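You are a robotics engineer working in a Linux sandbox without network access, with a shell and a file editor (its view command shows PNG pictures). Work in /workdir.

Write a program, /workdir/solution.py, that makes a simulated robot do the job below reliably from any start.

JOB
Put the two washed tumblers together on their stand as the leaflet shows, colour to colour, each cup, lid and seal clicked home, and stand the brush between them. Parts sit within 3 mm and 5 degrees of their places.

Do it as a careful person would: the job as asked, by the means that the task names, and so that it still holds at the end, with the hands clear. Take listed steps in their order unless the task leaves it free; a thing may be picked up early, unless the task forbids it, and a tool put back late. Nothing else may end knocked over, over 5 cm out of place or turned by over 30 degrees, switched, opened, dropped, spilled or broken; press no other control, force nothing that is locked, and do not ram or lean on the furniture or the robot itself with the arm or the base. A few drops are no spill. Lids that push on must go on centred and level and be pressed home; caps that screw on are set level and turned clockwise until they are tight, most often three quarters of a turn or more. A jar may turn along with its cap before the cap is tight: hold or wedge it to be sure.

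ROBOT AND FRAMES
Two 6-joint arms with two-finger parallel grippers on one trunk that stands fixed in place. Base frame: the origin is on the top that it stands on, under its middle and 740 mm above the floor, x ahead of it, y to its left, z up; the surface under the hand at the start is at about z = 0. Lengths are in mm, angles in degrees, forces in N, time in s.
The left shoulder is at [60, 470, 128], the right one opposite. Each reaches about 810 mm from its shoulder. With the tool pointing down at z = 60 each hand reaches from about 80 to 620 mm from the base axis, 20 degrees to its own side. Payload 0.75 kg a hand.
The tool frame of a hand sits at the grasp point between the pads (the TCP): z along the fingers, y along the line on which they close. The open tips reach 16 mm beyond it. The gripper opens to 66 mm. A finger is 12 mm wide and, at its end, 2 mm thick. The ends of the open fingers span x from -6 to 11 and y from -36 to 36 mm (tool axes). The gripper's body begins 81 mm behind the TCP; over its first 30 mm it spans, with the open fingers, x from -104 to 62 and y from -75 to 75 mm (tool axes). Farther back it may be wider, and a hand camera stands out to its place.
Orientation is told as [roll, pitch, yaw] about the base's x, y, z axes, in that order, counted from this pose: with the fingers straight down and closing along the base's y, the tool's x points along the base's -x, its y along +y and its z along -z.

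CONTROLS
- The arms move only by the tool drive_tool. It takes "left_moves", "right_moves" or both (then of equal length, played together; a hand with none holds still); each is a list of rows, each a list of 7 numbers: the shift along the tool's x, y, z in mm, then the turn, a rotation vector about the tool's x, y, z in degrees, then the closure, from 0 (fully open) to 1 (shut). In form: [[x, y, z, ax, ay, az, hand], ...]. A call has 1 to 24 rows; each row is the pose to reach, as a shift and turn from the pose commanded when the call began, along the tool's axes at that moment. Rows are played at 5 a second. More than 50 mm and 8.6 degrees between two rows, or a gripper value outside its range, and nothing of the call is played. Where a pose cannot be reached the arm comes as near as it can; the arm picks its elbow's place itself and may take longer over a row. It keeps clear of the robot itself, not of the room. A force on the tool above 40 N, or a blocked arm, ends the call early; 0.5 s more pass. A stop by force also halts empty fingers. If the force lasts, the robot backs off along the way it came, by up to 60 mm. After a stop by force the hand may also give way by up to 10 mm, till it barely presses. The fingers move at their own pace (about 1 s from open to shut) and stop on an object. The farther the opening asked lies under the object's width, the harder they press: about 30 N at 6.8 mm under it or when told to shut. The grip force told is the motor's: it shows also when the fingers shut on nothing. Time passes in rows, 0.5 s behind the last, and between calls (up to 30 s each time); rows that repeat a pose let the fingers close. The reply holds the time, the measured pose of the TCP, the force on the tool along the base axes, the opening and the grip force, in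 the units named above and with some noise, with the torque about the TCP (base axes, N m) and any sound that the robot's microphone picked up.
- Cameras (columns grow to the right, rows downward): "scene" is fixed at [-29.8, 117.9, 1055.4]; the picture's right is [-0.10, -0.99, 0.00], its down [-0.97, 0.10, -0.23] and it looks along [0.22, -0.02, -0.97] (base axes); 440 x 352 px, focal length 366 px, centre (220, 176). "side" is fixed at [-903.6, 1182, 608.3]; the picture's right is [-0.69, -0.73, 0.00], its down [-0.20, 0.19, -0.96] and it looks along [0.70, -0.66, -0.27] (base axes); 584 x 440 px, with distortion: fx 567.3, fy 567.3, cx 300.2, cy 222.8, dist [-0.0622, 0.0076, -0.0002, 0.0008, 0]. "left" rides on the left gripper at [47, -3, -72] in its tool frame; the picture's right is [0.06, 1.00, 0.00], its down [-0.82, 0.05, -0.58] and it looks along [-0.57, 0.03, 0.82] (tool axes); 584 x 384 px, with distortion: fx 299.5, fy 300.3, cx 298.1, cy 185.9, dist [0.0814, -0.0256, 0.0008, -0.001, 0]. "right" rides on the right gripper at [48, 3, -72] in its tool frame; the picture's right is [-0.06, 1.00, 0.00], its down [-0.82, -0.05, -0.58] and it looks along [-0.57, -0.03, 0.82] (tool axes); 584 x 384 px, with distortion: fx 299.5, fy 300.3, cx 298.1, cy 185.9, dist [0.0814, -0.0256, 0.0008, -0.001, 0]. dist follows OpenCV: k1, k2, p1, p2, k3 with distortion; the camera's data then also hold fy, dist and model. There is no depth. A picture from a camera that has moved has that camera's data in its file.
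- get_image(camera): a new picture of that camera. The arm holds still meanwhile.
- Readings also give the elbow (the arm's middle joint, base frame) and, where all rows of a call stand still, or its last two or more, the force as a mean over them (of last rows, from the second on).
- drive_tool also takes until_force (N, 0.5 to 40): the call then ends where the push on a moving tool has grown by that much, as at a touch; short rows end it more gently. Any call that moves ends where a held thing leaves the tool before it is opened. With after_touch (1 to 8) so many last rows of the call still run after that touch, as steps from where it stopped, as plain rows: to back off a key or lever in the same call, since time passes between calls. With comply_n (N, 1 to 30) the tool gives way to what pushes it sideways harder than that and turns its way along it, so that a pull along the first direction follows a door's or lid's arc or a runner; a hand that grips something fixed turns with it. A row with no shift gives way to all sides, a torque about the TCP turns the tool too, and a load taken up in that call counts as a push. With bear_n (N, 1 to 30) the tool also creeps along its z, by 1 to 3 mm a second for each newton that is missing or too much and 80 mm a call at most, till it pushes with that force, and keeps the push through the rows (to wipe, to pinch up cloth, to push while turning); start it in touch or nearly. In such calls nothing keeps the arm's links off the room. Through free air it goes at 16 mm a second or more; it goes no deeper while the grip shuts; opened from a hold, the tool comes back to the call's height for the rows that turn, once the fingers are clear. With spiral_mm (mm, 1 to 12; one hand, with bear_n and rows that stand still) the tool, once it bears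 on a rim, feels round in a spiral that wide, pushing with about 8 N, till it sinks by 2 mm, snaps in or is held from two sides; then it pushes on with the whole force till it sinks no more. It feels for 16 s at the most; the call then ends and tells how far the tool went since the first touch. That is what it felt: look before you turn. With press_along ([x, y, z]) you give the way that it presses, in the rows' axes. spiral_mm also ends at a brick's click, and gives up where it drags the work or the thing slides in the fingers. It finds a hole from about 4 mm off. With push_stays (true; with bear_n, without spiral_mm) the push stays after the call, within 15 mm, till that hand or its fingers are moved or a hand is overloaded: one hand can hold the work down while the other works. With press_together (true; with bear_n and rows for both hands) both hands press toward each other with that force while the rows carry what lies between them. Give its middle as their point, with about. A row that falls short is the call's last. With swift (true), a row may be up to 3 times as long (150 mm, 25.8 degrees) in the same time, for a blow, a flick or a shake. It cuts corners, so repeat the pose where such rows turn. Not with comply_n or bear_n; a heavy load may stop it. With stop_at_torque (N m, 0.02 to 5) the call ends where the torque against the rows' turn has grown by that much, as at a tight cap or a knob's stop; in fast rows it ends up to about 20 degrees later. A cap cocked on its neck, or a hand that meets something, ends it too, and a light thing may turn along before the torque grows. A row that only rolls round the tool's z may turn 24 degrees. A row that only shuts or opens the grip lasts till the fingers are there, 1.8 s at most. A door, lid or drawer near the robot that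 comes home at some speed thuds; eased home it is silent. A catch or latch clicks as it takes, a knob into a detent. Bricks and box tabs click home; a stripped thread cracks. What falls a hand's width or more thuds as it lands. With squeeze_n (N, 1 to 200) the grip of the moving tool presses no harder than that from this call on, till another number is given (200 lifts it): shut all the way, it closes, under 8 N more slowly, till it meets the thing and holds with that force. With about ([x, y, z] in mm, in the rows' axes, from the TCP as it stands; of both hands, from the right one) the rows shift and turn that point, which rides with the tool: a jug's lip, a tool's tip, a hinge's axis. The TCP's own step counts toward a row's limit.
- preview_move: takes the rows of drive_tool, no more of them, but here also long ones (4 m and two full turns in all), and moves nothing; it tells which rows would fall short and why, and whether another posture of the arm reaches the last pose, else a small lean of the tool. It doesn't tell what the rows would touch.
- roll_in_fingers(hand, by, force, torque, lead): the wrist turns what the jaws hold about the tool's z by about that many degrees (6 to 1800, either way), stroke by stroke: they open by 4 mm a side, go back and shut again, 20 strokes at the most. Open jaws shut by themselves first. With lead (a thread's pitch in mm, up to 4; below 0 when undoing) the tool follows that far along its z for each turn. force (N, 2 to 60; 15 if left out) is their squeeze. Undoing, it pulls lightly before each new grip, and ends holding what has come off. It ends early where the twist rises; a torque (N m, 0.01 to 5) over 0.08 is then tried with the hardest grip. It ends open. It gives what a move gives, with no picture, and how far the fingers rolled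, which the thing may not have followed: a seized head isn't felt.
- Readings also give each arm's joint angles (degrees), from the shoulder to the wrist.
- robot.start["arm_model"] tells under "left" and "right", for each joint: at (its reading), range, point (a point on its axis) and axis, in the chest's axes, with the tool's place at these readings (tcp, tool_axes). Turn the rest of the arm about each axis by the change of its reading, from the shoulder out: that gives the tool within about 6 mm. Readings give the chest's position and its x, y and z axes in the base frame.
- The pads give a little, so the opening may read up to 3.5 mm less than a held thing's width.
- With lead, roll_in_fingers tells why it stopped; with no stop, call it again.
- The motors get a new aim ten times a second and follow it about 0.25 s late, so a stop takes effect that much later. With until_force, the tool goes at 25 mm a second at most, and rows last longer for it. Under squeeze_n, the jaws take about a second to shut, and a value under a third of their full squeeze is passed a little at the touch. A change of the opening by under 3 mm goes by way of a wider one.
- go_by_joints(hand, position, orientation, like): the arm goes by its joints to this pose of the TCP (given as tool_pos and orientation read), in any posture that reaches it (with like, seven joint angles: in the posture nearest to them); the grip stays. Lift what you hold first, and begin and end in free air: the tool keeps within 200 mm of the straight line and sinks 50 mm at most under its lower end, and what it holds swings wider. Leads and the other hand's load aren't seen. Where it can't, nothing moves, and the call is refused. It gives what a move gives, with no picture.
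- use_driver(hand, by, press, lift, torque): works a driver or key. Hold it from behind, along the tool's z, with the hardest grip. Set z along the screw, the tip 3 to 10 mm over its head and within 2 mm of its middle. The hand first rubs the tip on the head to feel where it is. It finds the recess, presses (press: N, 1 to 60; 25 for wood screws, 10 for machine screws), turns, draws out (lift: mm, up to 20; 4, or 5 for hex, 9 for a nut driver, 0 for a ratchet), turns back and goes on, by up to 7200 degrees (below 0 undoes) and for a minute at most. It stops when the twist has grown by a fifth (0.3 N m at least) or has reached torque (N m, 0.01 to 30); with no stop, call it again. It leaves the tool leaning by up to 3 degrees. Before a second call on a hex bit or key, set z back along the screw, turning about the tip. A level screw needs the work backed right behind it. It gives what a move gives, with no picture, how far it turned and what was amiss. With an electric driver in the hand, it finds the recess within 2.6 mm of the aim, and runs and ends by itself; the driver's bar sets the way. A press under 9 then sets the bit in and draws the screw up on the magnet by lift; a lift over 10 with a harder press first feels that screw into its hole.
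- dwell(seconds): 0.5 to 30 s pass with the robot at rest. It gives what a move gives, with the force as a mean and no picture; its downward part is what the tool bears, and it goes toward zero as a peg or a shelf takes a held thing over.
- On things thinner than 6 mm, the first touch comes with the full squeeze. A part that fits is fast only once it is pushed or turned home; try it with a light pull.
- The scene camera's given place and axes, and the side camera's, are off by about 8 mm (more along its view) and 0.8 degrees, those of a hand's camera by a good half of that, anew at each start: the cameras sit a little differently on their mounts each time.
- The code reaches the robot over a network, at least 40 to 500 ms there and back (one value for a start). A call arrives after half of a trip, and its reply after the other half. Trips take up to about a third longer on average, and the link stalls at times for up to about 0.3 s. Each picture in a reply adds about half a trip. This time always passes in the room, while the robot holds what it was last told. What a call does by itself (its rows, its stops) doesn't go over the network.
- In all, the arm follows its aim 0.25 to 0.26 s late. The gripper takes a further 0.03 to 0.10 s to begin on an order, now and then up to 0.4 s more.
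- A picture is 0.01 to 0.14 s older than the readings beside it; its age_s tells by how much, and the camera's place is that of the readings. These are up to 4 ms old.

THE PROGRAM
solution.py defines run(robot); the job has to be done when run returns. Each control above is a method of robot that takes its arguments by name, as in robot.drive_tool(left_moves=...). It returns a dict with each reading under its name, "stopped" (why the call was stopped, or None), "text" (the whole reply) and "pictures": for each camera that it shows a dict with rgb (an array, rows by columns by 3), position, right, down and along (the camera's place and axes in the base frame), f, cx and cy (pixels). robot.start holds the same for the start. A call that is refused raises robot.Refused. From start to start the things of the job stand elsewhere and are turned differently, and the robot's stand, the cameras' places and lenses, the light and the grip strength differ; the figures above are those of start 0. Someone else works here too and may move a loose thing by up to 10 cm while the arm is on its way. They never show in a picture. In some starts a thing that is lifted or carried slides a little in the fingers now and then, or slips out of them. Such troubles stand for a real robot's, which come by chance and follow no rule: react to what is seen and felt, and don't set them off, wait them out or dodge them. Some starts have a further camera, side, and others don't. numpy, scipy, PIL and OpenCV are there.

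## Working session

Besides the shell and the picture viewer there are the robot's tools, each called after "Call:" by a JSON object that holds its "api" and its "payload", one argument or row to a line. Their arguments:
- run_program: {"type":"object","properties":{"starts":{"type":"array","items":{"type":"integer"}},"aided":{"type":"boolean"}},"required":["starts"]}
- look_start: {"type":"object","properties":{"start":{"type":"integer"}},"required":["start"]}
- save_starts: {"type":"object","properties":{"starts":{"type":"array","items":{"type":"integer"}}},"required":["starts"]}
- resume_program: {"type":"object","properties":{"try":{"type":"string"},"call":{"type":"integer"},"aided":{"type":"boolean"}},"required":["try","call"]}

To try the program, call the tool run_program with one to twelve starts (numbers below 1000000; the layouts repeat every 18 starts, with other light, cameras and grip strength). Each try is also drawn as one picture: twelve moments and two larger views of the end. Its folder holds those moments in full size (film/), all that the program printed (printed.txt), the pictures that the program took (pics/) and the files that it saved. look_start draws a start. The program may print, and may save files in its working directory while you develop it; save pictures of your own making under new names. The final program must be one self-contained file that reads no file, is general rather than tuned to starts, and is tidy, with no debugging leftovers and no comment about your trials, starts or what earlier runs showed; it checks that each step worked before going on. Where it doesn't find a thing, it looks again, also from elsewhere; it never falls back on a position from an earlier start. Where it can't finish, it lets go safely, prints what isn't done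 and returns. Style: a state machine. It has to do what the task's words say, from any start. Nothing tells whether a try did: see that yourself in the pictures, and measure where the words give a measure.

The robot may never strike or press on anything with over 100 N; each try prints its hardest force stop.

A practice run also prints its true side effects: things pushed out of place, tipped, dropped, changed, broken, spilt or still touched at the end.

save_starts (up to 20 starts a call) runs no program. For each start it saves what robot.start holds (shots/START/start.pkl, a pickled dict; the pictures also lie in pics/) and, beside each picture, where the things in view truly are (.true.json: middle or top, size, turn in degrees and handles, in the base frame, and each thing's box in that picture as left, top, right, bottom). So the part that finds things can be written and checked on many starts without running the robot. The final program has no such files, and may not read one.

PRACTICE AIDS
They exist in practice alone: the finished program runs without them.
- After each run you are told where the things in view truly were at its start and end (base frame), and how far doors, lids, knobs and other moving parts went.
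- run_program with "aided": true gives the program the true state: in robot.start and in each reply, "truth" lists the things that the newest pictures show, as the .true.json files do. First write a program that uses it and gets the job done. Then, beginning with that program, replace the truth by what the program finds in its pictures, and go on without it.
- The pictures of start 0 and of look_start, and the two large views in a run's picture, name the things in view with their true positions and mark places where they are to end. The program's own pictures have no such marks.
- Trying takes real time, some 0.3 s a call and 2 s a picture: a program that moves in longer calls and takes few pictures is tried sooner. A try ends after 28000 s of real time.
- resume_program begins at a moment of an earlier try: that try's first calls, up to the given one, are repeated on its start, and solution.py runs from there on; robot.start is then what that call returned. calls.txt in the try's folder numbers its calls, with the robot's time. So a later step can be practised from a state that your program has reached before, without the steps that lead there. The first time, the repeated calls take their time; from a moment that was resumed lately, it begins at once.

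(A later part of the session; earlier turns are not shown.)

```bash
cd /workdir && cat src/h_job.py
```

```text
# ----------------------------------------------------------------- the job

# Poses to look at the table from: degrees toward the middle, mm from the shoulder, lean.
SURVEY = ((0, 230, -15), (28, 230, -15), (52, 280, -8), (72, 260, -12))
SWEEP = [(swing, *stance) for swing in (-25, 0, 20, 40, 60, 80, 100) for stance in ((215, -20), (350, -2))]
TRIES, MOST_TROUBLES = 12, 300


def lookout(arm, swing, distance, lean):
    heading = swing * -np.sign(SHOULDER[arm.side][1])
    return pose(SHOULDER[arm.side] * [1, 1, 0] + turn(2, heading) @ [distance, 0, 250], leaning(heading, lean))


class Job:
    """The state machine. Each state does one step and returns the next state; any trouble leads to recover."""

    def __init__(self, robot):
        self.link = Link(robot)
        self.scene = Scene(self.link)
        self.planner = Planner(self.scene)
        self.parts = list(self.scene.parts.values())        # in the leaflet's order
        self.home = set()           # parts that sit in their place, clicked if they click
        self.doubted = set()        # parts that had clicked and may have popped out again
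        self.tries = dict.fromkeys(self.parts, 0)
        self.retouched = dict.fromkeys(self.parts, 0)       # grips in a row on a seated part that did not help
        self.inspections = self.setbacks = 0
        self.part, (self.watcher, self.arm) = self.parts[0], self.scene.arms.values()
        self.plan = self.hover = self.facing = self.origin = None

    def run(self):
        state, troubles = self.survey, 0
        while state and troubles < MOST_TROUBLES:
            try:
                state = state()
            except Exception as trouble:        # whatever it is, the hands are not to stop in the middle of the work
                print(f'{state.__name__} ({self.part.name}): {trouble}')
                state, troubles = self.recover, troubles + 1
        undone = [part.name for part in self.parts if part not in self.home]
        print('Not done: ' + ', '.join(undone) if undone else 'All parts are in their places.')

    # -- getting about

    def travel(self, arm, frame):
        goal, other = arm.solve(frame), self.scene.other(arm)
        if goal is None:
            raise Trouble(f'the {arm.side} hand cannot reach its goal')
        legs = self.planner.route(arm, goal)
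        if legs is None:
            self.park(other)
            legs = self.planner.route(arm, goal, thorough=True)
        if legs is None:
            raise Trouble(f'no clear way for the {arm.side} hand')
        arm.move(*legs)

    def park(self, arm):
        goal = arm.solve(lookout(arm, *SURVEY[0]))
        legs = np.abs(goal - arm.q).max() > 3 and self.planner.route(arm, goal, thorough=True)
        if legs:
            arm.move(*legs)

    def make_room(self, *frames):
        """Parks the watching hand if it is near where the working hand is going."""
        room = Room(self.scene, self.scene.things, (self.watcher, self.watcher.q))
        bodies = [self.arm.body(q) for q in map(self.arm.solve, frames) if q is not None]
        if any((room.from_arm(points) - berth).min() < 28 for points, berth in bodies):
            self.park(self.watcher)

    def post(self, arms, target, watched, **wishes):
        """Brings the camera of one of the arms to where it sees the watched things; returns that arm."""
        posts = {arm: self.planner.watch_post(arm, target, watched, **wishes) for arm in arms}
        arm = min(posts, key=lambda arm: posts[arm][0])
        if posts[arm][1]:
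            arm.move(*posts[arm][1])
        arm.open_wide()
        return arm

    def sweep(self, near):
        """Takes the hands over the whole table, first to where they see a place; yields each hand that arrives."""
        views = [(arm, lookout(arm, *stance)) for arm in self.scene.arms.values() for stance in SWEEP]
        for arm, frame in sorted(views, key=lambda view: np.linalg.norm(apply(view[1], (-100, 0, 240)) - near)):
            with contextlib.suppress(Trouble):
                self.travel(arm, frame)
                arm.open_wide()
                yield arm

    def look_both(self):
        return {**self.scene.look(self.watcher), **self.scene.look(self.arm)}

    def shows(self, part):
        """Whether the part is where it is taken to be; each hand in turn goes to look."""
        for arm in sorted(self.scene.arms.values(), key=lambda arm: arm is self.arm):
            self.post([arm], part.middle(), [(part, part.frame())])
            if part in self.scene.look(arm):
                return True
        return False

    # -- the part in hand

    @property
    def handling(self):
        return HANDLING[self.part.kind]

    def pick_pose(self):
        frame = self.planner.pick_pose(self.part)
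        return end_over(self.part, frame) if self.plan.reversed else frame

    def pick_frames(self):
        """The fingers' frames on the part and over it."""
        hand = self.plan.hand_on(self.pick_pose(), self.plan.heading)
        return hand, raised(hand, self.planner.rise(self.part, self.pick_pose(), self.plan.tips))

    def take(self):
        """Books the part as held. The fingers have centred it between them."""
        arm, frame = self.arm, self.pick_pose()
        self.origin = frame, arm.frame()[:3, :3]
        off_centre = apply(inverse(arm.frame()) @ frame, UP * self.plan.tips)[1]
        arm.flange.moved_to(arm.q)
        self.part.put(arm.fingers, pose(-off_centre * arm.frame()[:3, 1]) @ frame, (1.5, .5, 1.5, 1, 1.5, 1),
                      arm.frame() @ pose(PAD))
        arm.held = self.part

    def destination(self):
        """Where the part is to go, and how deep it enters there."""
        if self.plan.spot is not None:
            return self.plan.spot, 0.
        return self.planner.seat(self.part), self.handling.entry

    def place_frame(self, height):
        """The fingers' frame that holds the part at a height over its destination."""
        seat, axis = self.destination()[0], self.facing @ self.part.local[:3, 2]
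        righting = unit(np.cross(axis, seat[:3, 2])) * angle_between(axis, seat[:3, 2])
        rotation = step_pose(np.r_[0, 0, 0, righting])[:3, :3] @ self.facing
        return pose(seat[:3, 3] + UP * height, rotation) @ pose(-self.part.local[:3, 3])

    def way_down(self):
        """The fingers' frames over the destination, in it and at its mouth."""
        entry = self.destination()[1]
        return [self.place_frame(height) for height in (entry + HOVER - 4, 0, entry + 5)]

    def watch(self, unsure):
        """Posts the other hand where it sees the part go in. A picture tells little of depth: it looks across what is unsure."""
        seat, entry = self.destination()
        watched = [(self.part, raised(seat, entry + 5))]
        if self.plan.spot is None:
            watched.append((self.planner.support(self.part), self.planner.support(self.part).frame()))
        busy = [q for q in map(self.arm.solve, self.way_down()) if q is not None]
        self.post([self.watcher], seat[:3, 3] + UP * entry, watched, busy=busy, shunned=[unsure, -unsure])

    def sight(self):
        return self.destination()[0][:3, 3] - self.watcher.camera.frame()[:3, 3]

    def lean(self):
        """The lean at which the fingers now hold the part upright."""
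        return np.degrees(np.arctan2(-self.part.local[0, 2], -self.part.local[2, 2]))

    def measure(self):
        """Measures the part in the fingers and its destination with both cameras."""
        expected = self.destination()[0]
        if self.part not in self.look_both() or not self.holding():
            raise Trouble('it does not show in the fingers')
        if self.scene.stand.lost() or np.linalg.norm((self.destination()[0] - expected)[:3, 3]) > 12:
            raise Trouble('the stand is not where it was')
        if abs(self.lean() - self.plan.lean) > 8:
            raise Trouble('it has swung in the fingers')

    def height(self):
        return self.arm.frame()[2] @ self.part.local[:, 3] - self.destination()[0][2, 3]

    def holding(self):
        return -5 < self.arm.width - self.handling.widths[self.plan.tips] < 2.5

    def off_seat(self, part):
        """How far the part's foot, or its middle, is beside its place."""
        point = part.shape.middle * (part.parent is None)
        return np.hypot(*(apply(part.frame(), point) - self.planner.seat(part)[:3, 3])[:2])

    def in_seat(self, part):
        off = apply(inverse(self.planner.seat(part)), part.middle()) - part.shape.middle
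        tilt = angle_between(part.frame()[:3, 2], UP)
        return np.hypot(*off[:2]) < 4 + 4 * (part.kind in RODS) and abs(off[2]) < 5 and min(tilt, 180 - tilt * (part.kind == 'straw')) < 7

    def askew(self, part):
        """Whether a rod leans in its hole and is worth another grip."""
        return part.kind in RODS and angle_between(part.frame()[:3, 2], UP) > 1.8 and self.retouched[part] < 2

    def has_entered(self):
        """Whether a rod's foot is in its hole: one that meets the rim swings aside with hardly any force."""
        self.part.loosen(self.part.spread((.3, .1, .3, .3, 1.5, .3)))
        seen = self.part in self.scene.look(self.watcher)
        if not seen:
            self.watch(self.sight())
            seen = self.part in self.scene.look(self.watcher)
        return seen and self.off_seat(self.part) < 5

    def lodge(self, part):
        """Takes the part to sit in its seat, within the play that it has there."""
        play = .1 if part in self.home and HANDLING[part.kind].press else HANDLING[part.kind].play
        tilt = 1 if part.kind in RODS else .1
        part.put(self.planner.support(part), self.planner.seat(part), (play, play, play / 2, tilt, tilt, 0))
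        part.fast = part.kind not in RODS

    def lose(self, part):
        """Takes the part to have fallen, unless it carries another."""
        if not any(other.rests_on(part) for other in self.parts):
            self.scene.lose(part)
            self.home.discard(part)
            self.doubted.discard(part)

    def jostle(self):
        """A hand has been at work on the stand, which may have shifted, as may the parts in their seats."""
        self.scene.stand.loosen(self.scene.stand.spread((.7, .7, 0, 0, 0, .4)))
        for part in self.parts:
            if self.planner.seated(part) and part.colour == self.part.colour:
                self.lodge(part)

    def listen(self):
        """Books what was heard. A pop does not tell which joint came apart; the lowest is the weakest."""
        while self.link.sounds:
            joints = [part for part in self.parts if HANDLING[part.kind].press and self.part.colour in (part.colour, '')]
            if self.link.sounds.pop(0) == 'pop':
                self.doubt(joints)
                continue
            for part in sorted(joints, key=lambda part: part is not self.part):
                if part not in self.home and self.off_seat(part) < 8:
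                    self.home.add(part)
                    self.doubted.discard(part)
                    self.retouched[part] = 0
                    break

    def doubt(self, parts):
        """Marks the first of these parts that is home to be pressed once more."""
        for part in parts:
            if part in self.home and HANDLING[part.kind].press and self.retouched[part] < 2:
                self.home.remove(part)
                self.doubted.add(part)
                return

    def bear(self, limit):
        """Bears down harder step by step, till a click, till the part gives way or up to the limit."""
        arm = self.arm
        rest, top = arm.aim, arm.frame()[2, 3]
        for force in np.arange(3, limit + 1, 3):
            self.listen()
            if self.part in self.home or arm.frame()[2, 3] < top - 2.5:
                break
            arm.push(rest, force)
        self.listen()

    # -- states

    def survey(self):
        scene = self.scene
        shots = [scene.shoot(arm, self.link.robot.start['pictures'][side]) for side, arm in scene.arms.items()]
        scene.find_leaflet(shots)
        for arm in scene.arms.values():
            for stance in SURVEY[::-1]:
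                with contextlib.suppress(Trouble):
                    self.travel(arm, lookout(arm, *stance))
                    shots.append(scene.shoot(arm))
        scene.survey(shots)
        return self.choose

    def choose(self):
        """Takes up the first part that is not home and has something to go into."""
        self.listen()
        for part in self.parts:
            support = self.planner.support(part)
            ready = support is self.scene.stand or self.planner.seated(support)
            if part not in self.home and self.tries[part] < TRIES and ready:
                self.part, self.setbacks = part, 0
                self.tries[part] += 1
                if self.scene.stand.lost() or part.lost() and not part.stray:
                    return self.search
                if part.stray:
                    return self.hunt
                return self.check if self.planner.seated(part) and not self.handling.press else self.prepare
        return self.inspect

    def search(self):
        """Looks all over the table for the stand, or for a part that stands elsewhere."""
        wanted = self.scene.stand if self.scene.stand.lost() else self.part
        for arm in self.sweep(wanted.middle()):
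            self.scene.look(arm)
            if not wanted.lost():
                return self.choose
        wanted.stray = wanted is self.part
        self.tries[self.part] += 2
        raise Trouble(f'the {wanted.name} is nowhere to be seen')

    def hunt(self):
        """Looks for a fallen part till views from several sides agree on how it lies. At first a good lead ends it."""
        part, arms = self.part, self.scene.arms.values()
        hunt = Hunt(self.scene, part, self.planner.seat(part))
        sweep, places, thorough = self.sweep(part.middle()), list(hunt.perches), self.tries[part] % 4 == 0
        for arm in arms:
            hunt.add(self.scene.shoot(arm))
        while (lead := hunt.best()) is None or not hunt.visited(lead) or thorough:
            if lead and not hunt.visited(lead) and len(hunt.visits) < 40:
                hunt.suppose(lead)
                arm = self.post(arms, part.middle(), [(part, part.frame())], shunned=hunt.sights(part.middle()), close=True)
                hunt.visits.append((part.middle(), arm.camera_at(arm.frame())[:3, 3]))
            elif places:
                place = places.pop()
                arm = self.post(arms, place, [(part, pose(place - part.shape.middle))])
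            elif (arm := next(sweep, None)) is None:
                break
            hunt.add(self.scene.shoot(arm))
        if lead is None:
            self.tries[part] += 3
            raise Trouble('it is nowhere to be seen')
        hunt.adopt(lead)
        if not self.in_seat(part):
            return self.prepare
        self.lodge(part)
        return self.check

    def prepare(self):
        part = self.part
        self.plan = self.planner.regrip(part, self.arm) if self.planner.seated(part) else self.planner.plan(part)
        if self.plan is None:
            part.stray = part.parent is None
            raise Trouble('no hand can take it to its place')
        self.arm, self.watcher = self.plan.arm, self.scene.other(self.plan.arm)
        self.hover = self.pick_frames()[1]
        self.make_room(*self.pick_frames())
        return self.approach

    def approach(self):
        """Hovers over the part and makes sure that it is still there."""
        arm, part, expected, axis = self.arm, self.part, self.part.middle(), self.part.frame()[:3, 2]
        if abs(arm.width - self.plan.opening(self.part)) > 2:
            arm.set_fingers(self.plan.opening(self.part))
        self.travel(arm, self.hover)
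        if part not in self.scene.look(arm) and (part.missed if part.stray else not self.planner.seated(part)):
            part.missed = True
            raise Trouble('it is not where it was')
        as_planned = np.linalg.norm(part.middle() - expected) < 12 and angle_between(part.frame()[:3, 2], axis) < 10
        return self.grasp if as_planned else self.choose

    def grasp(self):
        arm, part, (goal, over) = self.arm, self.part, self.pick_frames()
        arm.settle(raised(over, 6 - HOVER), PAD, 1.)
        arm.settle(goal, PAD, 1.5)
        arm.set_fingers(0)
        if not self.holding():
            arm.set_fingers(self.plan.opening(self.part))
            self.lose(part)
            raise Trouble('the fingers did not close on it')
        if not self.planner.seated(part):
            return self.lift
        return self.straighten if part.kind in RODS else self.tighten

    def tighten(self):
        """Presses a part home that sits in its seat but has not clicked, or may have popped out."""
        arm, part = self.arm, self.part
        self.bear(self.handling.press)
        arm.relax()
        arm.set_fingers(self.plan.opening(self.part))
        arm.glide(self.pick_frames()[1], ease=6)
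        self.listen()
        if part in self.doubted:
            self.retouched[part] += 1
            self.doubted.remove(part)
            self.home.add(part)
            self.doubt(sorted((p for p in self.parts if p.colour == part.colour or p.kind == 'cup'),
                              key=lambda p: (self.retouched[p], p.colour != part.colour)))
        self.jostle()
        return self.choose

    def straighten(self):
        """Stands a rod upright that leans in its hole."""
        self.take()
        self.facing = self.origin[1]
        self.hover = self.way_down()[0]
        self.arm.settle(self.place_frame(6), self.part.local[:3, 3], .7)
        return self.insert

    def lift(self):
        self.take()
        self.hover = raised(self.arm.frame(), HOVER + 12)
        self.arm.glide(self.hover, ease=6)
        return self.carry

    def carry(self):
        """Brings the part over its destination. A rod may swing between the pads, so it is watched along their line."""
        arm, part, (seat, entry) = self.arm, self.part, self.destination()
        self.plan.lean = self.lean()
        if seat is self.origin[0]:
            self.facing = self.origin[1]
        else:
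            heading = self.planner.best_heading(Room(self.scene), part, self.plan, seat, entry + HOVER)[1]
            if heading is None:
                raise Trouble('the hand has no room at its place')
            self.facing = self.plan.hand_on(seat, heading)[:3, :3]
        frames = self.way_down()
        self.make_room(*frames)
        self.travel(arm, frames[0])
        self.hover = frames[0]
        if self.setbacks % 3 == 2:
            self.watch(self.sight())
        else:
            self.watch(np.cross(self.facing[:, 1], UP) if part.kind in RODS else UP)
        return self.aim

    def aim(self):
        """Brings the part just over its destination, measuring both on the way."""
        part, entry = self.part, self.destination()[1]
        part.loosen(part.spread((1.5, .3, 1.5, .5, 2.5, .5)))
        self.measure()
        self.arm.glide(self.place_frame(entry + 10))
        if part.kind in RODS:
            self.watch(self.sight())
        self.measure()
        self.arm.settle(self.place_frame(entry + 4), part.local[:3, 3], .7)
        return self.insert

    def insert(self):
        """Lowers the part until it clicks or rests on something."""
        arm, part, (seat, entry) = self.arm, self.part, self.destination()
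        press = self.handling.press * (self.plan.spot is None)
        deep_enough, too_deep = (min(entry - 3, 6), -5) if entry else (np.inf, -ROD_HEIGHT)
        moving, entered = True, False
        while moving and part not in self.home and self.height() > too_deep:
            before = self.height()
            if not 12 < before < entry - 7:
                arm.creep(part.local[:3, 3], seat[:3, 3] + UP * (before - 4.5))
            elif entered or part.kind not in RODS or (entered := self.has_entered()):
                arm.glide(self.place_frame(max(before - 40, 7)), pace=12, learn=False)
            else:
                raise Trouble('it has slid past its hole')
            self.listen()
            if before - self.height() < 1.5:
                self.bear(press if press and self.height() < deep_enough else 6 * (self.height() > 2))
                moving = before - self.height() > 2.5
        if part not in self.home and self.height() > deep_enough:
            raise Trouble('it does not go in')
        return self.release

    def release(self):
        arm, part, seat = self.arm, self.part, self.destination()[0]
        self.hover = raised(arm.frame(), self.planner.rise(part, seat, self.plan.tips))
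        arm.held = None
        if self.plan.spot is None:
            self.lodge(part)
            self.jostle()
        else:
            part.put(None, seat, self.scene.room_to_be(part, 3, 2))
        arm.relax()
        arm.set_fingers(self.plan.opening(self.part))
        arm.glide(self.hover, ease=6)
        return self.check

    def check(self):
        """Sees that the part is where it was let go. One that does not click is home once it is seen in its seat."""
        part = self.part
        self.listen()
        seen = part in self.look_both() or part in self.home or self.shows(part)
        if not seen:
            self.lose(part)
            raise Trouble('it does not show where it was let go')
        if self.planner.seated(part) and part.kind == 'brush' and self.off_seat(part) > 8:
            part.put(None, part.frame(), self.scene.room_to_be(part, 3, 2))
            raise Trouble('it stands beside its tube')
        if self.planner.seated(part) and self.askew(part):
            self.retouched[part] += 1
            return self.prepare
        if self.planner.seated(part) and not self.handling.press:
            self.home.add(part)
        return self.choose

    def recover(self):
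        """After a trouble: tries again with the part in hand, puts it back, or starts anew."""
        arm, part = self.arm, self.part
        if arm.held and not self.holding():
            self.lose(part)
            arm.held, self.setbacks = None, 0
        self.setbacks += 1
        if not arm.held:
            return self.withdraw if self.setbacks < 3 else self.choose
        if self.setbacks > 7:
            return self.let_go
        if self.setbacks > 4:
            self.plan.spot = self.origin[0]
        return self.withdraw

    def withdraw(self):
        """Goes straight up from where the hand was at work."""
        arm = self.arm
        if arm.closure == 1 and not arm.held:
            arm.set_fingers(self.plan.opening(self.part))
        if self.hover is not None:
            off = (self.hover - arm.frame())[:3, 3]
            if off[2] > 3 and np.hypot(*off[:2]) < 30:
                arm.glide(raised(arm.frame(), off[2]), ease=6)
        return self.carry if arm.held else self.choose

    def let_go(self):
        """The last resort: lowers the part onto what is below it, and opens the fingers there."""
        arm, part = self.arm, self.part
        arm.held, self.hover, self.setbacks = None, arm.frame(), 0
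        top = np.inf
        while arm.frame()[2, 3] < top - 4 and arm.straight(raised(arm.frame(), -12)):
            top = arm.frame()[2, 3]
            arm.glide(raised(arm.frame(), -12), learn=False)
        arm.relax()
        self.lose(part)
        arm.set_fingers(Arm.OPEN)
        return self.withdraw

    def inspect(self):
        """Looks at the finished work from both sides, and goes back to what is amiss."""
        self.inspections += 1
        if self.inspections > 3 or not self.home:
            return self.finish
        seen = set()
        for arm in self.scene.arms.values():
            self.post([arm], self.scene.stand.middle() + UP * 70, [(part, part.frame()) for part in self.home])
            seen |= set(self.scene.look(arm))
        amiss = [part for part in self.parts[::-1] if part in self.home - seen and part.missed and not self.shows(part)]
        for part in amiss:
            self.lose(part)
        askew = set(filter(self.askew, self.home))
        self.home -= askew
        return self.choose if amiss or askew or self.link.sounds else self.finish

    def finish(self):
        for arm in self.scene.arms.values():
            with contextlib.suppress(Trouble):
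                self.park(arm)


def run(robot):
    Job(robot).run()
```

```bash
cd /workdir && cat src/f_scene.py
```

```text
# ------------------------------------------------------------------- scene

RODS = ('straw', 'brush')
ROD_HEIGHT = 15.                    # about how high a rod lies, on its rest or beside it
SURE, FOUND, KEPT = .78, .66, .5    # scores that leave no doubt, and that a new and a tracked thing must reach


def clusters(points, radius, most):
    """Middles of the densest groups of table points."""
    middles = []
    while len(points) > 5 and len(middles) < most:
        near = np.linalg.norm(points[:, None] - points, axis=2) < radius
        group = near[near.sum(1).argmax()]
        middles.append(points[group].mean(0))
        points = points[np.linalg.norm(points - middles[-1], axis=1) > radius]
    return middles


def streaks(points, most):
    """Both ends of the longest thin streaks among table points."""
    found = []
    while len(points) > 15 and len(found) < most:
        angles = np.radians(np.arange(0, 180, 2))
        across = points[:, :2] @ [-np.sin(angles), np.cos(angles)]
        gap = np.abs(across[::len(points) // 40 + 1, None] - across)
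        near = (gap < 5) & (np.linalg.norm(points[::len(points) // 40 + 1, None] - points, axis=2) < 180)[..., None]
        merit = near.sum(1) - ((gap > 8) & (gap < 16)).sum(1)
        seed, angle = np.unravel_index(merit.argmax(), merit.shape)
        line = np.flatnonzero(near[seed, :, angle])
        along = points[line, :2] @ [np.cos(angles[angle]), np.sin(angles[angle])]
        run = max(np.split(line[np.argsort(along)], np.flatnonzero(np.diff(np.sort(along)) > 25) + 1), key=len)
        streak, points = points[run], np.delete(points, run, 0)
        direction = np.linalg.svd(streak - streak.mean(0), full_matrices=False)[2][0]
        ends = np.percentile((streak - streak.mean(0)) @ direction, [1, 99])
        if np.ptp(ends) > 45:
            found.append(streak.mean(0) + ends[:, None] * direction)
    return found


class Leaflet:
    """The leaflet stands facing the robot like a tent; it is lighter than what lies before and beside it."""
    BACK, HALF, HEIGHT = 96., 210., 265.
    PLACES = np.mgrid[280:680:6, -280:281:12, :1].reshape(3, -1).T
    YAWS = range(-12, 13, 3)

    def __init__(self):
        self.merit, self.frame = np.zeros((len(self.YAWS), len(self.PLACES))), None

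    def weigh(self, picture, view):
        foot = [[(4, y, 12), (-12, y, 0)] for y in range(-195, 196, 30)]
        sides = [[(z * self.BACK / self.HEIGHT, side * (self.HALF - inset), z) for inset in (10, -14)]
                 for side in (1, -1) for z in (25, 60, 95)]
        maps = np.array([np.log(cv2.GaussianBlur(picture.light, (0, 0), 1)), view.mask == 0])
        for merit, yaw in zip(self.merit, self.YAWS):
            pairs = np.array(foot + sides) @ turn(2, yaw).T + self.PLACES[:, None, None]
            pixels = picture.lens.project(apply(inverse(view.camera), pairs))
            light, shown = (picture.lens.lookup(maps, layer, pixels) for layer in (0, 1))
            merit += (np.clip(light[..., 0] - light[..., 1] - .1, -.3, .3) * shown.min(2)).sum(1)
        if self.merit.max() > 1.5:
            yaw, place = np.nonzero(self.merit > .95 * self.merit.max())
            self.frame = pose(self.PLACES[place].mean(0), turn(2, np.array(self.YAWS)[yaw].mean()))

    def face(self, foot=(-12, 0)):
        corners = np.array([(foot[0], self.HALF + 12, foot[1]), (self.BACK, self.HALF + 12, self.HEIGHT)])
        return apply(self.frame, np.vstack([corners, corners * [1, -1, 1]]))

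    def distance(self, points):
        x, y, z = apply(inverse(self.frame), points).T
        before = (z * self.BACK - x * self.HEIGHT) / np.hypot(self.BACK, self.HEIGHT)
        return np.max([before - 5, np.abs(y) - self.HALF - 12, z - self.HEIGHT], 0)


@dataclass
class Shot:
    """A hand's picture, both arms' readings at that moment, and the things confirmed in it so far."""
    arm: Arm
    data: dict
    readings: dict
    seen: set


class Scene:
    """Finds the things in the hands' pictures and keeps track of them."""

    def __init__(self, link):
        self.link, self.belief = link, Belief()
        self.arms = link.arms = {side: Arm(link, side, self.belief) for side in SHOULDER}
        self.stand = Thing(self.belief, 'stand', '', stand_shape())
        self.leaflet, self.rest = Leaflet(), []
        self.parts = {(kind, colour): Thing(self.belief, kind, colour, part_shape(kind, colour))
                      for kind in ('boot', 'cup', 'lid', 'seal', 'straw', 'brush')
                      for colour in (('',) if kind == 'brush' else COLOURS)}
        self.things = [self.stand, *self.parts.values()]

    def present(self):
        return [thing for thing in self.things if not thing.lost()]

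    def other(self, arm):
        return self.arms['left' if arm.side == 'right' else 'right']

    def view(self, arm, frame=None, other_frame=None, without=None):
        """The view of the arm's camera as of the last shot studied, or with the hands at the given frames."""
        other = self.other(arm)
        if frame is None:
            frame, other_frame = arm.frame(arm.flange.q), other.frame(other.flange.q)
        return View(arm.lens, arm.camera_at(frame), arm.blocks(frame)[:4] + other.blocks(other_frame),
                    [thing for thing in self.present() if thing is not without])

    def shoot(self, arm, data=None):
        data = data or self.link.call('get_image', camera=arm.side)['pictures'][arm.side]
        other = self.other(arm)
        return Shot(arm, data, {arm: arm.sharpened(camera_pose(data) @ inverse(arm.mount)), other: other.q}, set())

    def recall(self, shot):
        for arm, q in shot.readings.items():
            arm.flange.moved_to(q)
        return Picture(shot.data)

    def look(self, arm):
        """Takes a picture and updates all from it. Returns the fits of the things that it confirms."""
        return self.study(self.shoot(arm), self.things)

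    def study(self, shot, wanted, least=KEPT):
        """Tracks the known things that the shot has not yet confirmed, and searches it for the wanted ones."""
        arm, picture = shot.arm, self.recall(shot)
        if arm.width > arm.OPEN - .3 and arm.fingers not in shot.seen:
            self.calibrate(arm, picture)
        eye, fits = arm.camera.frame()[:3, 3], {}
        for thing in sorted((t for t in self.things if t.known and not (t.stray and t.missed) and t not in shot.seen),
                            key=lambda t: (t is not self.stand, np.linalg.norm(t.middle() - eye))):
            fits[thing] = self.track(arm, picture, thing, least)
        for group in ([self.stand], self.parts.values()):
            fits.update(self.discover(arm, picture, [t for t in group if t in wanted and t.lost() and not t.stray], least))
        fits = {thing: fit for thing, fit in fits.items() if fit}
        shot.seen.update([arm.fingers], fits)
        return fits

    def find_leaflet(self, shots):
        self.leaflet = Leaflet()
        for shot in shots:
            self.leaflet.weigh(self.recall(shot), self.view(shot.arm))

    def survey(self, shots):
        """Studies shots of a scene at rest, the surest things first, since these settle the arms' errors."""
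        for wanted, least in (([self.stand], SURE), (self.things, SURE), (self.things, KEPT)):
            self.find_leaflet(shots)
            for shot in shots:
                self.study(shot, wanted, least)
        for thing in self.things:
            thing.missed &= sum(thing in shot.seen for shot in shots) < 2
        self.rest = self.rest_bars(*(self.parts['straw', colour] for colour in COLOURS))

    @staticmethod
    def rest_bars(one, other):
        """Points along the two bars of the rest, across which the straws lie side by side."""
        apart = other.middle() - one.middle()
        if one.lost() or other.lost() or np.linalg.norm(apart) > 110:
            return []
        return [one.middle() + apart * share + one.frame()[:3, 2] * end
                for share in np.linspace(-.2, 1.2, 12) for end in (-40, 40)]

    def fit(self, arm, picture, view, thing, frame, extra=0.):
        jacobian = self.jacobian(arm, thing, frame)
        return Fit(picture, view, thing, frame, jacobian @ self.belief.cov @ jacobian.T + extra)

    @staticmethod
    def jacobian(arm, thing, frame):
        """How the thing steps before the camera with each of the estimated errors."""
        return adjoint(inverse(frame)) @ (thing.jacobian() - arm.camera.jacobian())

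    def accept(self, arm, fit):
        self.belief.update(self.jacobian(arm, fit.thing, fit.frame), fit)

    def calibrate(self, arm, picture):
        """The open fingers tell where the camera sits on the hand."""
        view = View(arm.lens, arm.camera.frame(), [], [])
        fit = self.fit(arm, picture, view, arm.fingers, arm.fingers.frame()).solve()
        if fit.score > KEPT:
            self.accept(arm, fit)

    def track(self, arm, picture, thing, least):
        view = self.view(arm)
        fit = self.fit(arm, picture, view, thing, thing.frame())
        size = fit.scale * min(thing.shape.radius, 30)
        if not fit.usable or fit.shown < .2 or size < 2.2:
            return None
        fit = fit.solve()
        if fit.score < .7 and not thing.fast:
            shaken = thing.spread(self.freedom(thing))
            second = max((self.fit(arm, picture, view, thing, frame, shaken).solve() for frame in self.swings(thing)),
                         key=lambda fit: fit.score * (fit.shown > .35))
            if second.score > max(fit.score + .15, FOUND) and second.shown > .35:
                if np.linalg.norm(second.pixels(second.points) - fit.pixels(second.points), axis=1).mean() > 1.8:
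                    thing.loosen(shaken)
                    thing.local = thing.local @ inverse(thing.frame()) @ second.frame
                    fit = second
                else:
                    fit.score = second.score
        if KEPT < fit.score < SURE and self.mistaken(arm, picture, fit):
            thing.known = False
        elif fit.score > least:
            self.accept(arm, fit)
            thing.missed = False
            return fit
        elif fit.shown > .5 and fit.scale > .75 and (fit.score < .3 or fit.paint < .4):
            thing.missed = True
        return None

    def mistaken(self, arm, picture, fit):
        """Whether what was taken for a part on the table looks more like another part of its colour."""
        thing = fit.thing
        if not thing.loose() or thing.stray or thing.kind in RODS or fit.shown < .5:
            return False
        view, at = self.view(arm, without=thing), apply(fit.result(), thing.shape.middle)
        rivals = [part for part in self.parts.values() if part.colour == thing.colour and part.kind not in (thing.kind, *RODS)]
        fits = (self.guess(arm, picture, view, rival, self.resting(rival, at, 0, 0), .6).solve() for rival in rivals)
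        return any(other.score > fit.score + .12 and other.shown > .5 for other in fits)

    @staticmethod
    def room_to_be(thing, shift, twist, propped=False):
        """Deviations of a thing on the table, or propped on something. A rod may lie on its rest, beside it or half on it."""
        lift, tilt = (10, 9) if propped else (6, 2) if thing.kind in RODS else (.3, .1)
        return np.array([shift, shift, lift, tilt, tilt, max(twist, tilt)])

    def lose(self, thing):
        """The thing is gone from where it was last, and may have fallen."""
        for arm in self.arms.values():
            arm.flange.moved_to(arm.q)
        thing.put(None, self.resting(thing, thing.middle(), 0, RESTS[thing.kind][0]), self.room_to_be(thing, 10, 5))
        thing.missed = thing.stray = True

    def freedom(self, thing):
        """How far a thing may have shifted unnoticed."""
        if thing.parent is None:
            return self.room_to_be(thing, 8, 5)
        return (4, 1, 4, 3, 8, 3) if thing.held() else (4, 4, 1.5, 2, 2, 0)

    @staticmethod
    def swings(thing):
        """Poses to seek a thing from: one in the fingers may have swung between the pads."""
        return [thing.frame() @ thing.pivot @ pose(rotation=turn(1, angle)) @ inverse(thing.pivot)
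                for angle in ((0, -14, 14, -28, 28) if thing.held() else (0,))]

    def discover(self, arm, picture, wanted, least):
        """Searches the picture for things whose place is not known."""
        found = {}
        candidates = [fit for thing in wanted for fit in self.candidates(arm, picture, thing)]
        for fit in sorted(candidates, key=lambda fit: -fit.score):
            thing = fit.thing
            if thing not in found and fit.score > max(least, FOUND) and self.complete(fit) and self.room_for(thing, fit.result()):
                thing.put(None, self.levelled(fit), self.room_to_be(thing, 25, 8))
                found[thing] = self.track(arm, picture, thing, KEPT)
                thing.missed = not found[thing]
        return found

    def explained(self, arm, wanted):
        """The pixels in which a thing is not to be sought. A stray may lie on things of another colour."""
        view = self.view(arm, without=wanted)
        for thing, frame in view.placed:
            for piece in thing.shape.pieces:
                if not wanted.stray or isinstance(piece, Turned) and set(piece.paints) & set('t' if wanted.colour == 'teal' else 'op'):
                    arm.lens.cover(view.mask, apply(inverse(view.camera) @ frame, piece.hull), 3)
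        if self.leaflet.frame is not None:
            face = self.leaflet.face((9, 25)) if wanted.stray else self.leaflet.face()
            arm.lens.cover(view.mask, apply(inverse(view.camera), face), 3)
        return view.mask

    def candidates(self, arm, picture, thing, perches=()):
        """The best fits of a thing where its paint is unexplained; of a stray also propped, there and on the perches."""
        view, explained, found = self.view(arm, without=thing), self.explained(arm, thing), []
        for propped in (False, True)[:1 + thing.stray]:
            fits = [self.guess(arm, picture, view, thing, frame, 1., propped)
                    for frame in self.guesses(picture, view, thing, explained, propped, list(perches) * propped)]
            fits = sorted((fit for fit in fits if fit.usable and fit.shown > .3), key=lambda fit: -fit.search(.3))
            for fit in fits[:3 + 3 * thing.stray + 4 * propped]:
                again = self.guess(arm, picture, view, thing, fit.refine().result(), .3 + .2 * propped, propped).solve()
                found.append(max(fit, again, key=lambda fit: fit.score))
        return sorted(found, key=lambda fit: -fit.score)

    def guess(self, arm, picture, view, thing, frame, freedom, propped=False):
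        """A fit that starts from a rough place."""
        camera = adjoint(inverse(frame)) @ arm.camera.jacobian()
        fit = Fit(picture, view, thing, frame, camera @ self.belief.cov @ camera.T + self.leeway(thing, frame, propped) * freedom ** 2)
        fit.propped = propped
        return fit

    def leeway(self, thing, frame, propped):
        """The covariance of the step from a rough pose."""
        free = adjoint(inverse(frame) @ pose(apply(frame, thing.shape.middle))) * self.room_to_be(thing, 12, 6, propped)
        return free @ free.T

    def complete(self, fit):
        """Whether enough of a new thing shows to tell what and where it is: its paints, and of a rod an end."""
        if fit.thing is self.stand:
            return fit.shown > .5 and fit.paints_seen == 3
        if fit.thing.kind in RODS:
            return fit.shown > .4 and max(fit.ends(), default=0) > .5
        return fit.shown > .6 and fit.paints_seen == 1

    def room_for(self, thing, frame):
        middle = apply(frame, thing.shape.middle)
        if thing is self.stand:
            return True
        if not self.stand.lost() and (np.abs(apply(inverse(self.stand.frame()), middle)[:2]) < BOARD).all():
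            return False
        return all(np.linalg.norm((other.middle() - middle)[:2]) > 20 for other in self.present() if other is not thing)

    @staticmethod
    def resting(thing, at, yaw, tilt):
        """The pose of a thing that rests on the table with its middle over a point."""
        rotation = turn(2, yaw) @ turn(1, tilt)
        height = ROD_HEIGHT if thing.kind in RODS else -((thing.shape.hull - thing.shape.middle) @ rotation[2]).min()
        return pose(np.r_[at[:2], thing.shape.middle[2] if tilt == 0 else height] - rotation @ thing.shape.middle, rotation)

    def levelled(self, fit):
        """The resting pose that looks most like the fit from its camera."""
        thing, frame, eye = fit.thing, fit.result(), fit.view.camera[:3, 3]
        tilt = min(RESTS[thing.kind], key=lambda tilt: abs(tilt - angle_between(frame[:3, 2], UP)))
        yaw = bearing(frame[:3, 2 if tilt % 180 else 0])
        sight = apply(frame, thing.shape.middle) - eye
        height = apply(self.resting(thing, eye, yaw, tilt), thing.shape.middle)[2]
        return self.resting(thing, eye + sight * (height - eye[2]) / sight[2], yaw, tilt)

    def guesses(self, picture, view, thing, explained, propped, perches):
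        def painted(paint, height):
            rows, columns = np.nonzero((picture.paints[PAINTS.index(paint)] > .6) & (explained == 0))
            if len(rows) < 20:
                return np.zeros((0, 3))
            rays = picture.lens.rays(np.c_[columns, rows][::len(rows) // 3000 + 1]) @ view.camera[:3, :3].T
            rays = rays[unit(rays)[:, 2] < -.3]
            points = view.camera[:3, 3] + rays * (height - view.camera[2, 3]) / rays[:, 2:]
            points = points[(np.abs(points[:, :2] - [330, 0]) < [400, 720]).all(1)]
            return points[::len(points) // 600 + 1]

        if thing.kind == 'stand':
            return [pose(at - turn(2, yaw) @ RING_AT[colour] - 8 * UP, turn(2, yaw)) for colour in COLOURS
                    for at in clusters(painted(colour[0], BOARD_TOP + 8), 55, 4) for yaw in range(0, 360, 15)
                    if self.wood_beside(picture, view, at, turn(2, yaw) @ RING_AT[colour])]
        if thing.kind in RODS:
            paint, beyond = paint_of(thing.kind, thing.colour), thing.shape.pieces[0].height - thing.shape.middle[2]
            return [self.resting(thing, b - unit(b - a) * beyond, bearing(b - a), 90)
                    for ends in streaks(painted(paint, ROD_HEIGHT), 4) for a, b in (ends, ends[::-1])]

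        def sites(height):
            return clusters(painted(paint_of(thing.kind, thing.colour), height), 1.3 * thing.shape.reach, 5) + perches

        if propped:
            return [pose(at, turn(2, yaw) @ turn(1, tilt)) @ pose(-thing.shape.middle) for at in sites(thing.shape.radius + 4)
                    for tilt, step in ((0, 360), (25, 60), (50, 36), (75, 30), (105, 30), (130, 36), (155, 60), (180, 360))
                    for yaw in range(0, 360, step)]
        return [self.resting(thing, at, yaw, tilt) for tilt in (RESTS[thing.kind] if thing.stray else (0,))
                for at in sites(thing.shape.radius if tilt % 180 else thing.shape.middle[2])
                for yaw in range(0, 360, 24 if tilt % 180 else 360)]

    @staticmethod
    def wood_beside(picture, view, ring, offset):
        points = ring - (offset * np.array([[0], [.8], [1], [1.2], [2]]) * [1, 1, 0])
        pixels = picture.lens.project(apply(inverse(view.camera), points))
        return picture.lens.lookup(picture.paints, PAINTS.index('w'), pixels).mean() > .5


@dataclass
class Lead:
    """A pose that a fallen part may have, its covariance, and how well and in how many shots it is borne out."""
    frame: np.ndarray
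    cov: np.ndarray
    propped: bool
    support: float = 0.
    clear: int = 0


class Hunt:
    """Weighs every pose that some shot suggests for a fallen part against all the shots."""
    VISITS = 3

    def __init__(self, scene, part, seat):
        self.scene, self.part = scene, part
        self.shots, self.visits = [], []
        self.leads = [Lead(seat, scene.leeway(part, seat, True) * .15 ** 2, False)]
        tops = [apply(thing.frame(), UP * (thing.shape.height + min(part.shape.radius, part.shape.middle[2])))
                for thing in scene.present() if thing is not part and thing.kind not in RODS]
        near = [top for top in tops if np.linalg.norm((top - part.middle())[:2]) < 120]
        self.perches = [top for top in near if not any(0 < (other - top)[2] and np.hypot(*(other - top)[:2]) < 9 for other in near)]
        part.missed = True

    def middle(self, lead):
        return apply(lead.frame, self.part.shape.middle)

    def add(self, shot):
        if any(old.arm is shot.arm and np.allclose(old.readings[old.arm], shot.readings[old.arm], atol=2) for old in self.shots):
            return
        scene, part, fresh = self.scene, self.part, []
        scene.study(shot, ())
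        self.weigh(self.leads, shot)
        self.shots.append(shot)
        for fit in scene.candidates(shot.arm, scene.recall(shot), part, self.perches):
            frame = fit.result() if fit.propped else scene.levelled(fit)
            lead = Lead(frame, scene.leeway(part, frame, fit.propped) * .5 ** 2, fit.propped)
            if fit.score > FOUND and not any(self.alike(lead, other) for other in self.leads + fresh):
                fresh.append(lead)
        for old in self.shots[::-1]:
            self.weigh(fresh, old)
        self.leads = sorted(self.leads + fresh, key=lambda lead: -lead.support)

    def alike(self, one, other):
        return (one.propped == other.propped and np.linalg.norm(self.middle(one) - self.middle(other)) < 5
                and angle_between(one.frame[:3, 2], other.frame[:3, 2]) < 10)

    def weigh(self, leads, shot):
        """Each edge found speaks for a lead and each one missing against it. A free pose always fits a little better."""
        picture, view = self.scene.recall(shot), self.scene.view(shot.arm, without=self.part)
        for lead in (lead for lead in leads if lead.support > -60):
            camera = adjoint(inverse(lead.frame)) @ shot.arm.camera.jacobian()
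            fit = Fit(picture, view, self.part, lead.frame, lead.cov + camera @ self.scene.belief.cov @ camera.T).solve()
            lead.support += len(fit.points) * fit.usable * (max(fit.score, .2) - .6 - .05 * lead.propped)
            if fit.usable and fit.score > KEPT and fit.shown > .2:
                gain = lead.cov @ np.linalg.inv(np.eye(6) + fit.information @ fit.cov)
                lead.frame = lead.frame @ step_pose(gain @ fit.evidence)
                lead.cov = lead.cov - gain @ fit.information @ lead.cov
                lead.clear += fit.score > FOUND and fit.shown > .3

    def possible(self, lead):
        """Whether the part is neither sunk into the table, the board or the leaflet, nor one with another part."""
        scene, part, middle = self.scene, self.part, self.middle(lead)
        hull = apply(lead.frame, part.shape.hull)
        on_board = (np.abs(apply(inverse(scene.stand.frame()), hull)[:, :2]) < BOARD - 5).all(1)
        behind = scene.leaflet.frame is not None and scene.leaflet.distance(middle[None])[0] < 0
        return (hull[:, 2] > BOARD_TOP * on_board - 5).all() and not behind and all(
            np.linalg.norm(other.middle() - middle) > 12 for other in scene.present() if other.colour == part.colour)

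    def sights(self, place):
        """The directions in which a place has been looked at from close by."""
        return [target - eye for target, eye in self.visits if np.linalg.norm(target - place) < 40]

    def visited(self, lead):
        return len(self.sights(self.middle(lead))) >= self.VISITS

    def best(self):
        """The likeliest lead that is either borne out or still to be looked at."""
        return next((lead for lead in self.leads
                     if lead.support > 0 and self.possible(lead) and (lead.clear > 1 or not self.visited(lead))), None)

    def suppose(self, lead):
        """Takes the part to be there for the time being, so that the hands keep clear of it."""
        self.part.put(None, lead.frame, self.scene.room_to_be(self.part, 8, 4, lead.propped))
        self.part.missed = True

    def adopt(self, lead):
        scene, part = self.scene, self.part
        self.suppose(lead)
        for shot in self.shots[-2 * self.VISITS:]:
            scene.track(shot.arm, scene.recall(shot), part, KEPT)
        part.missed = False
```

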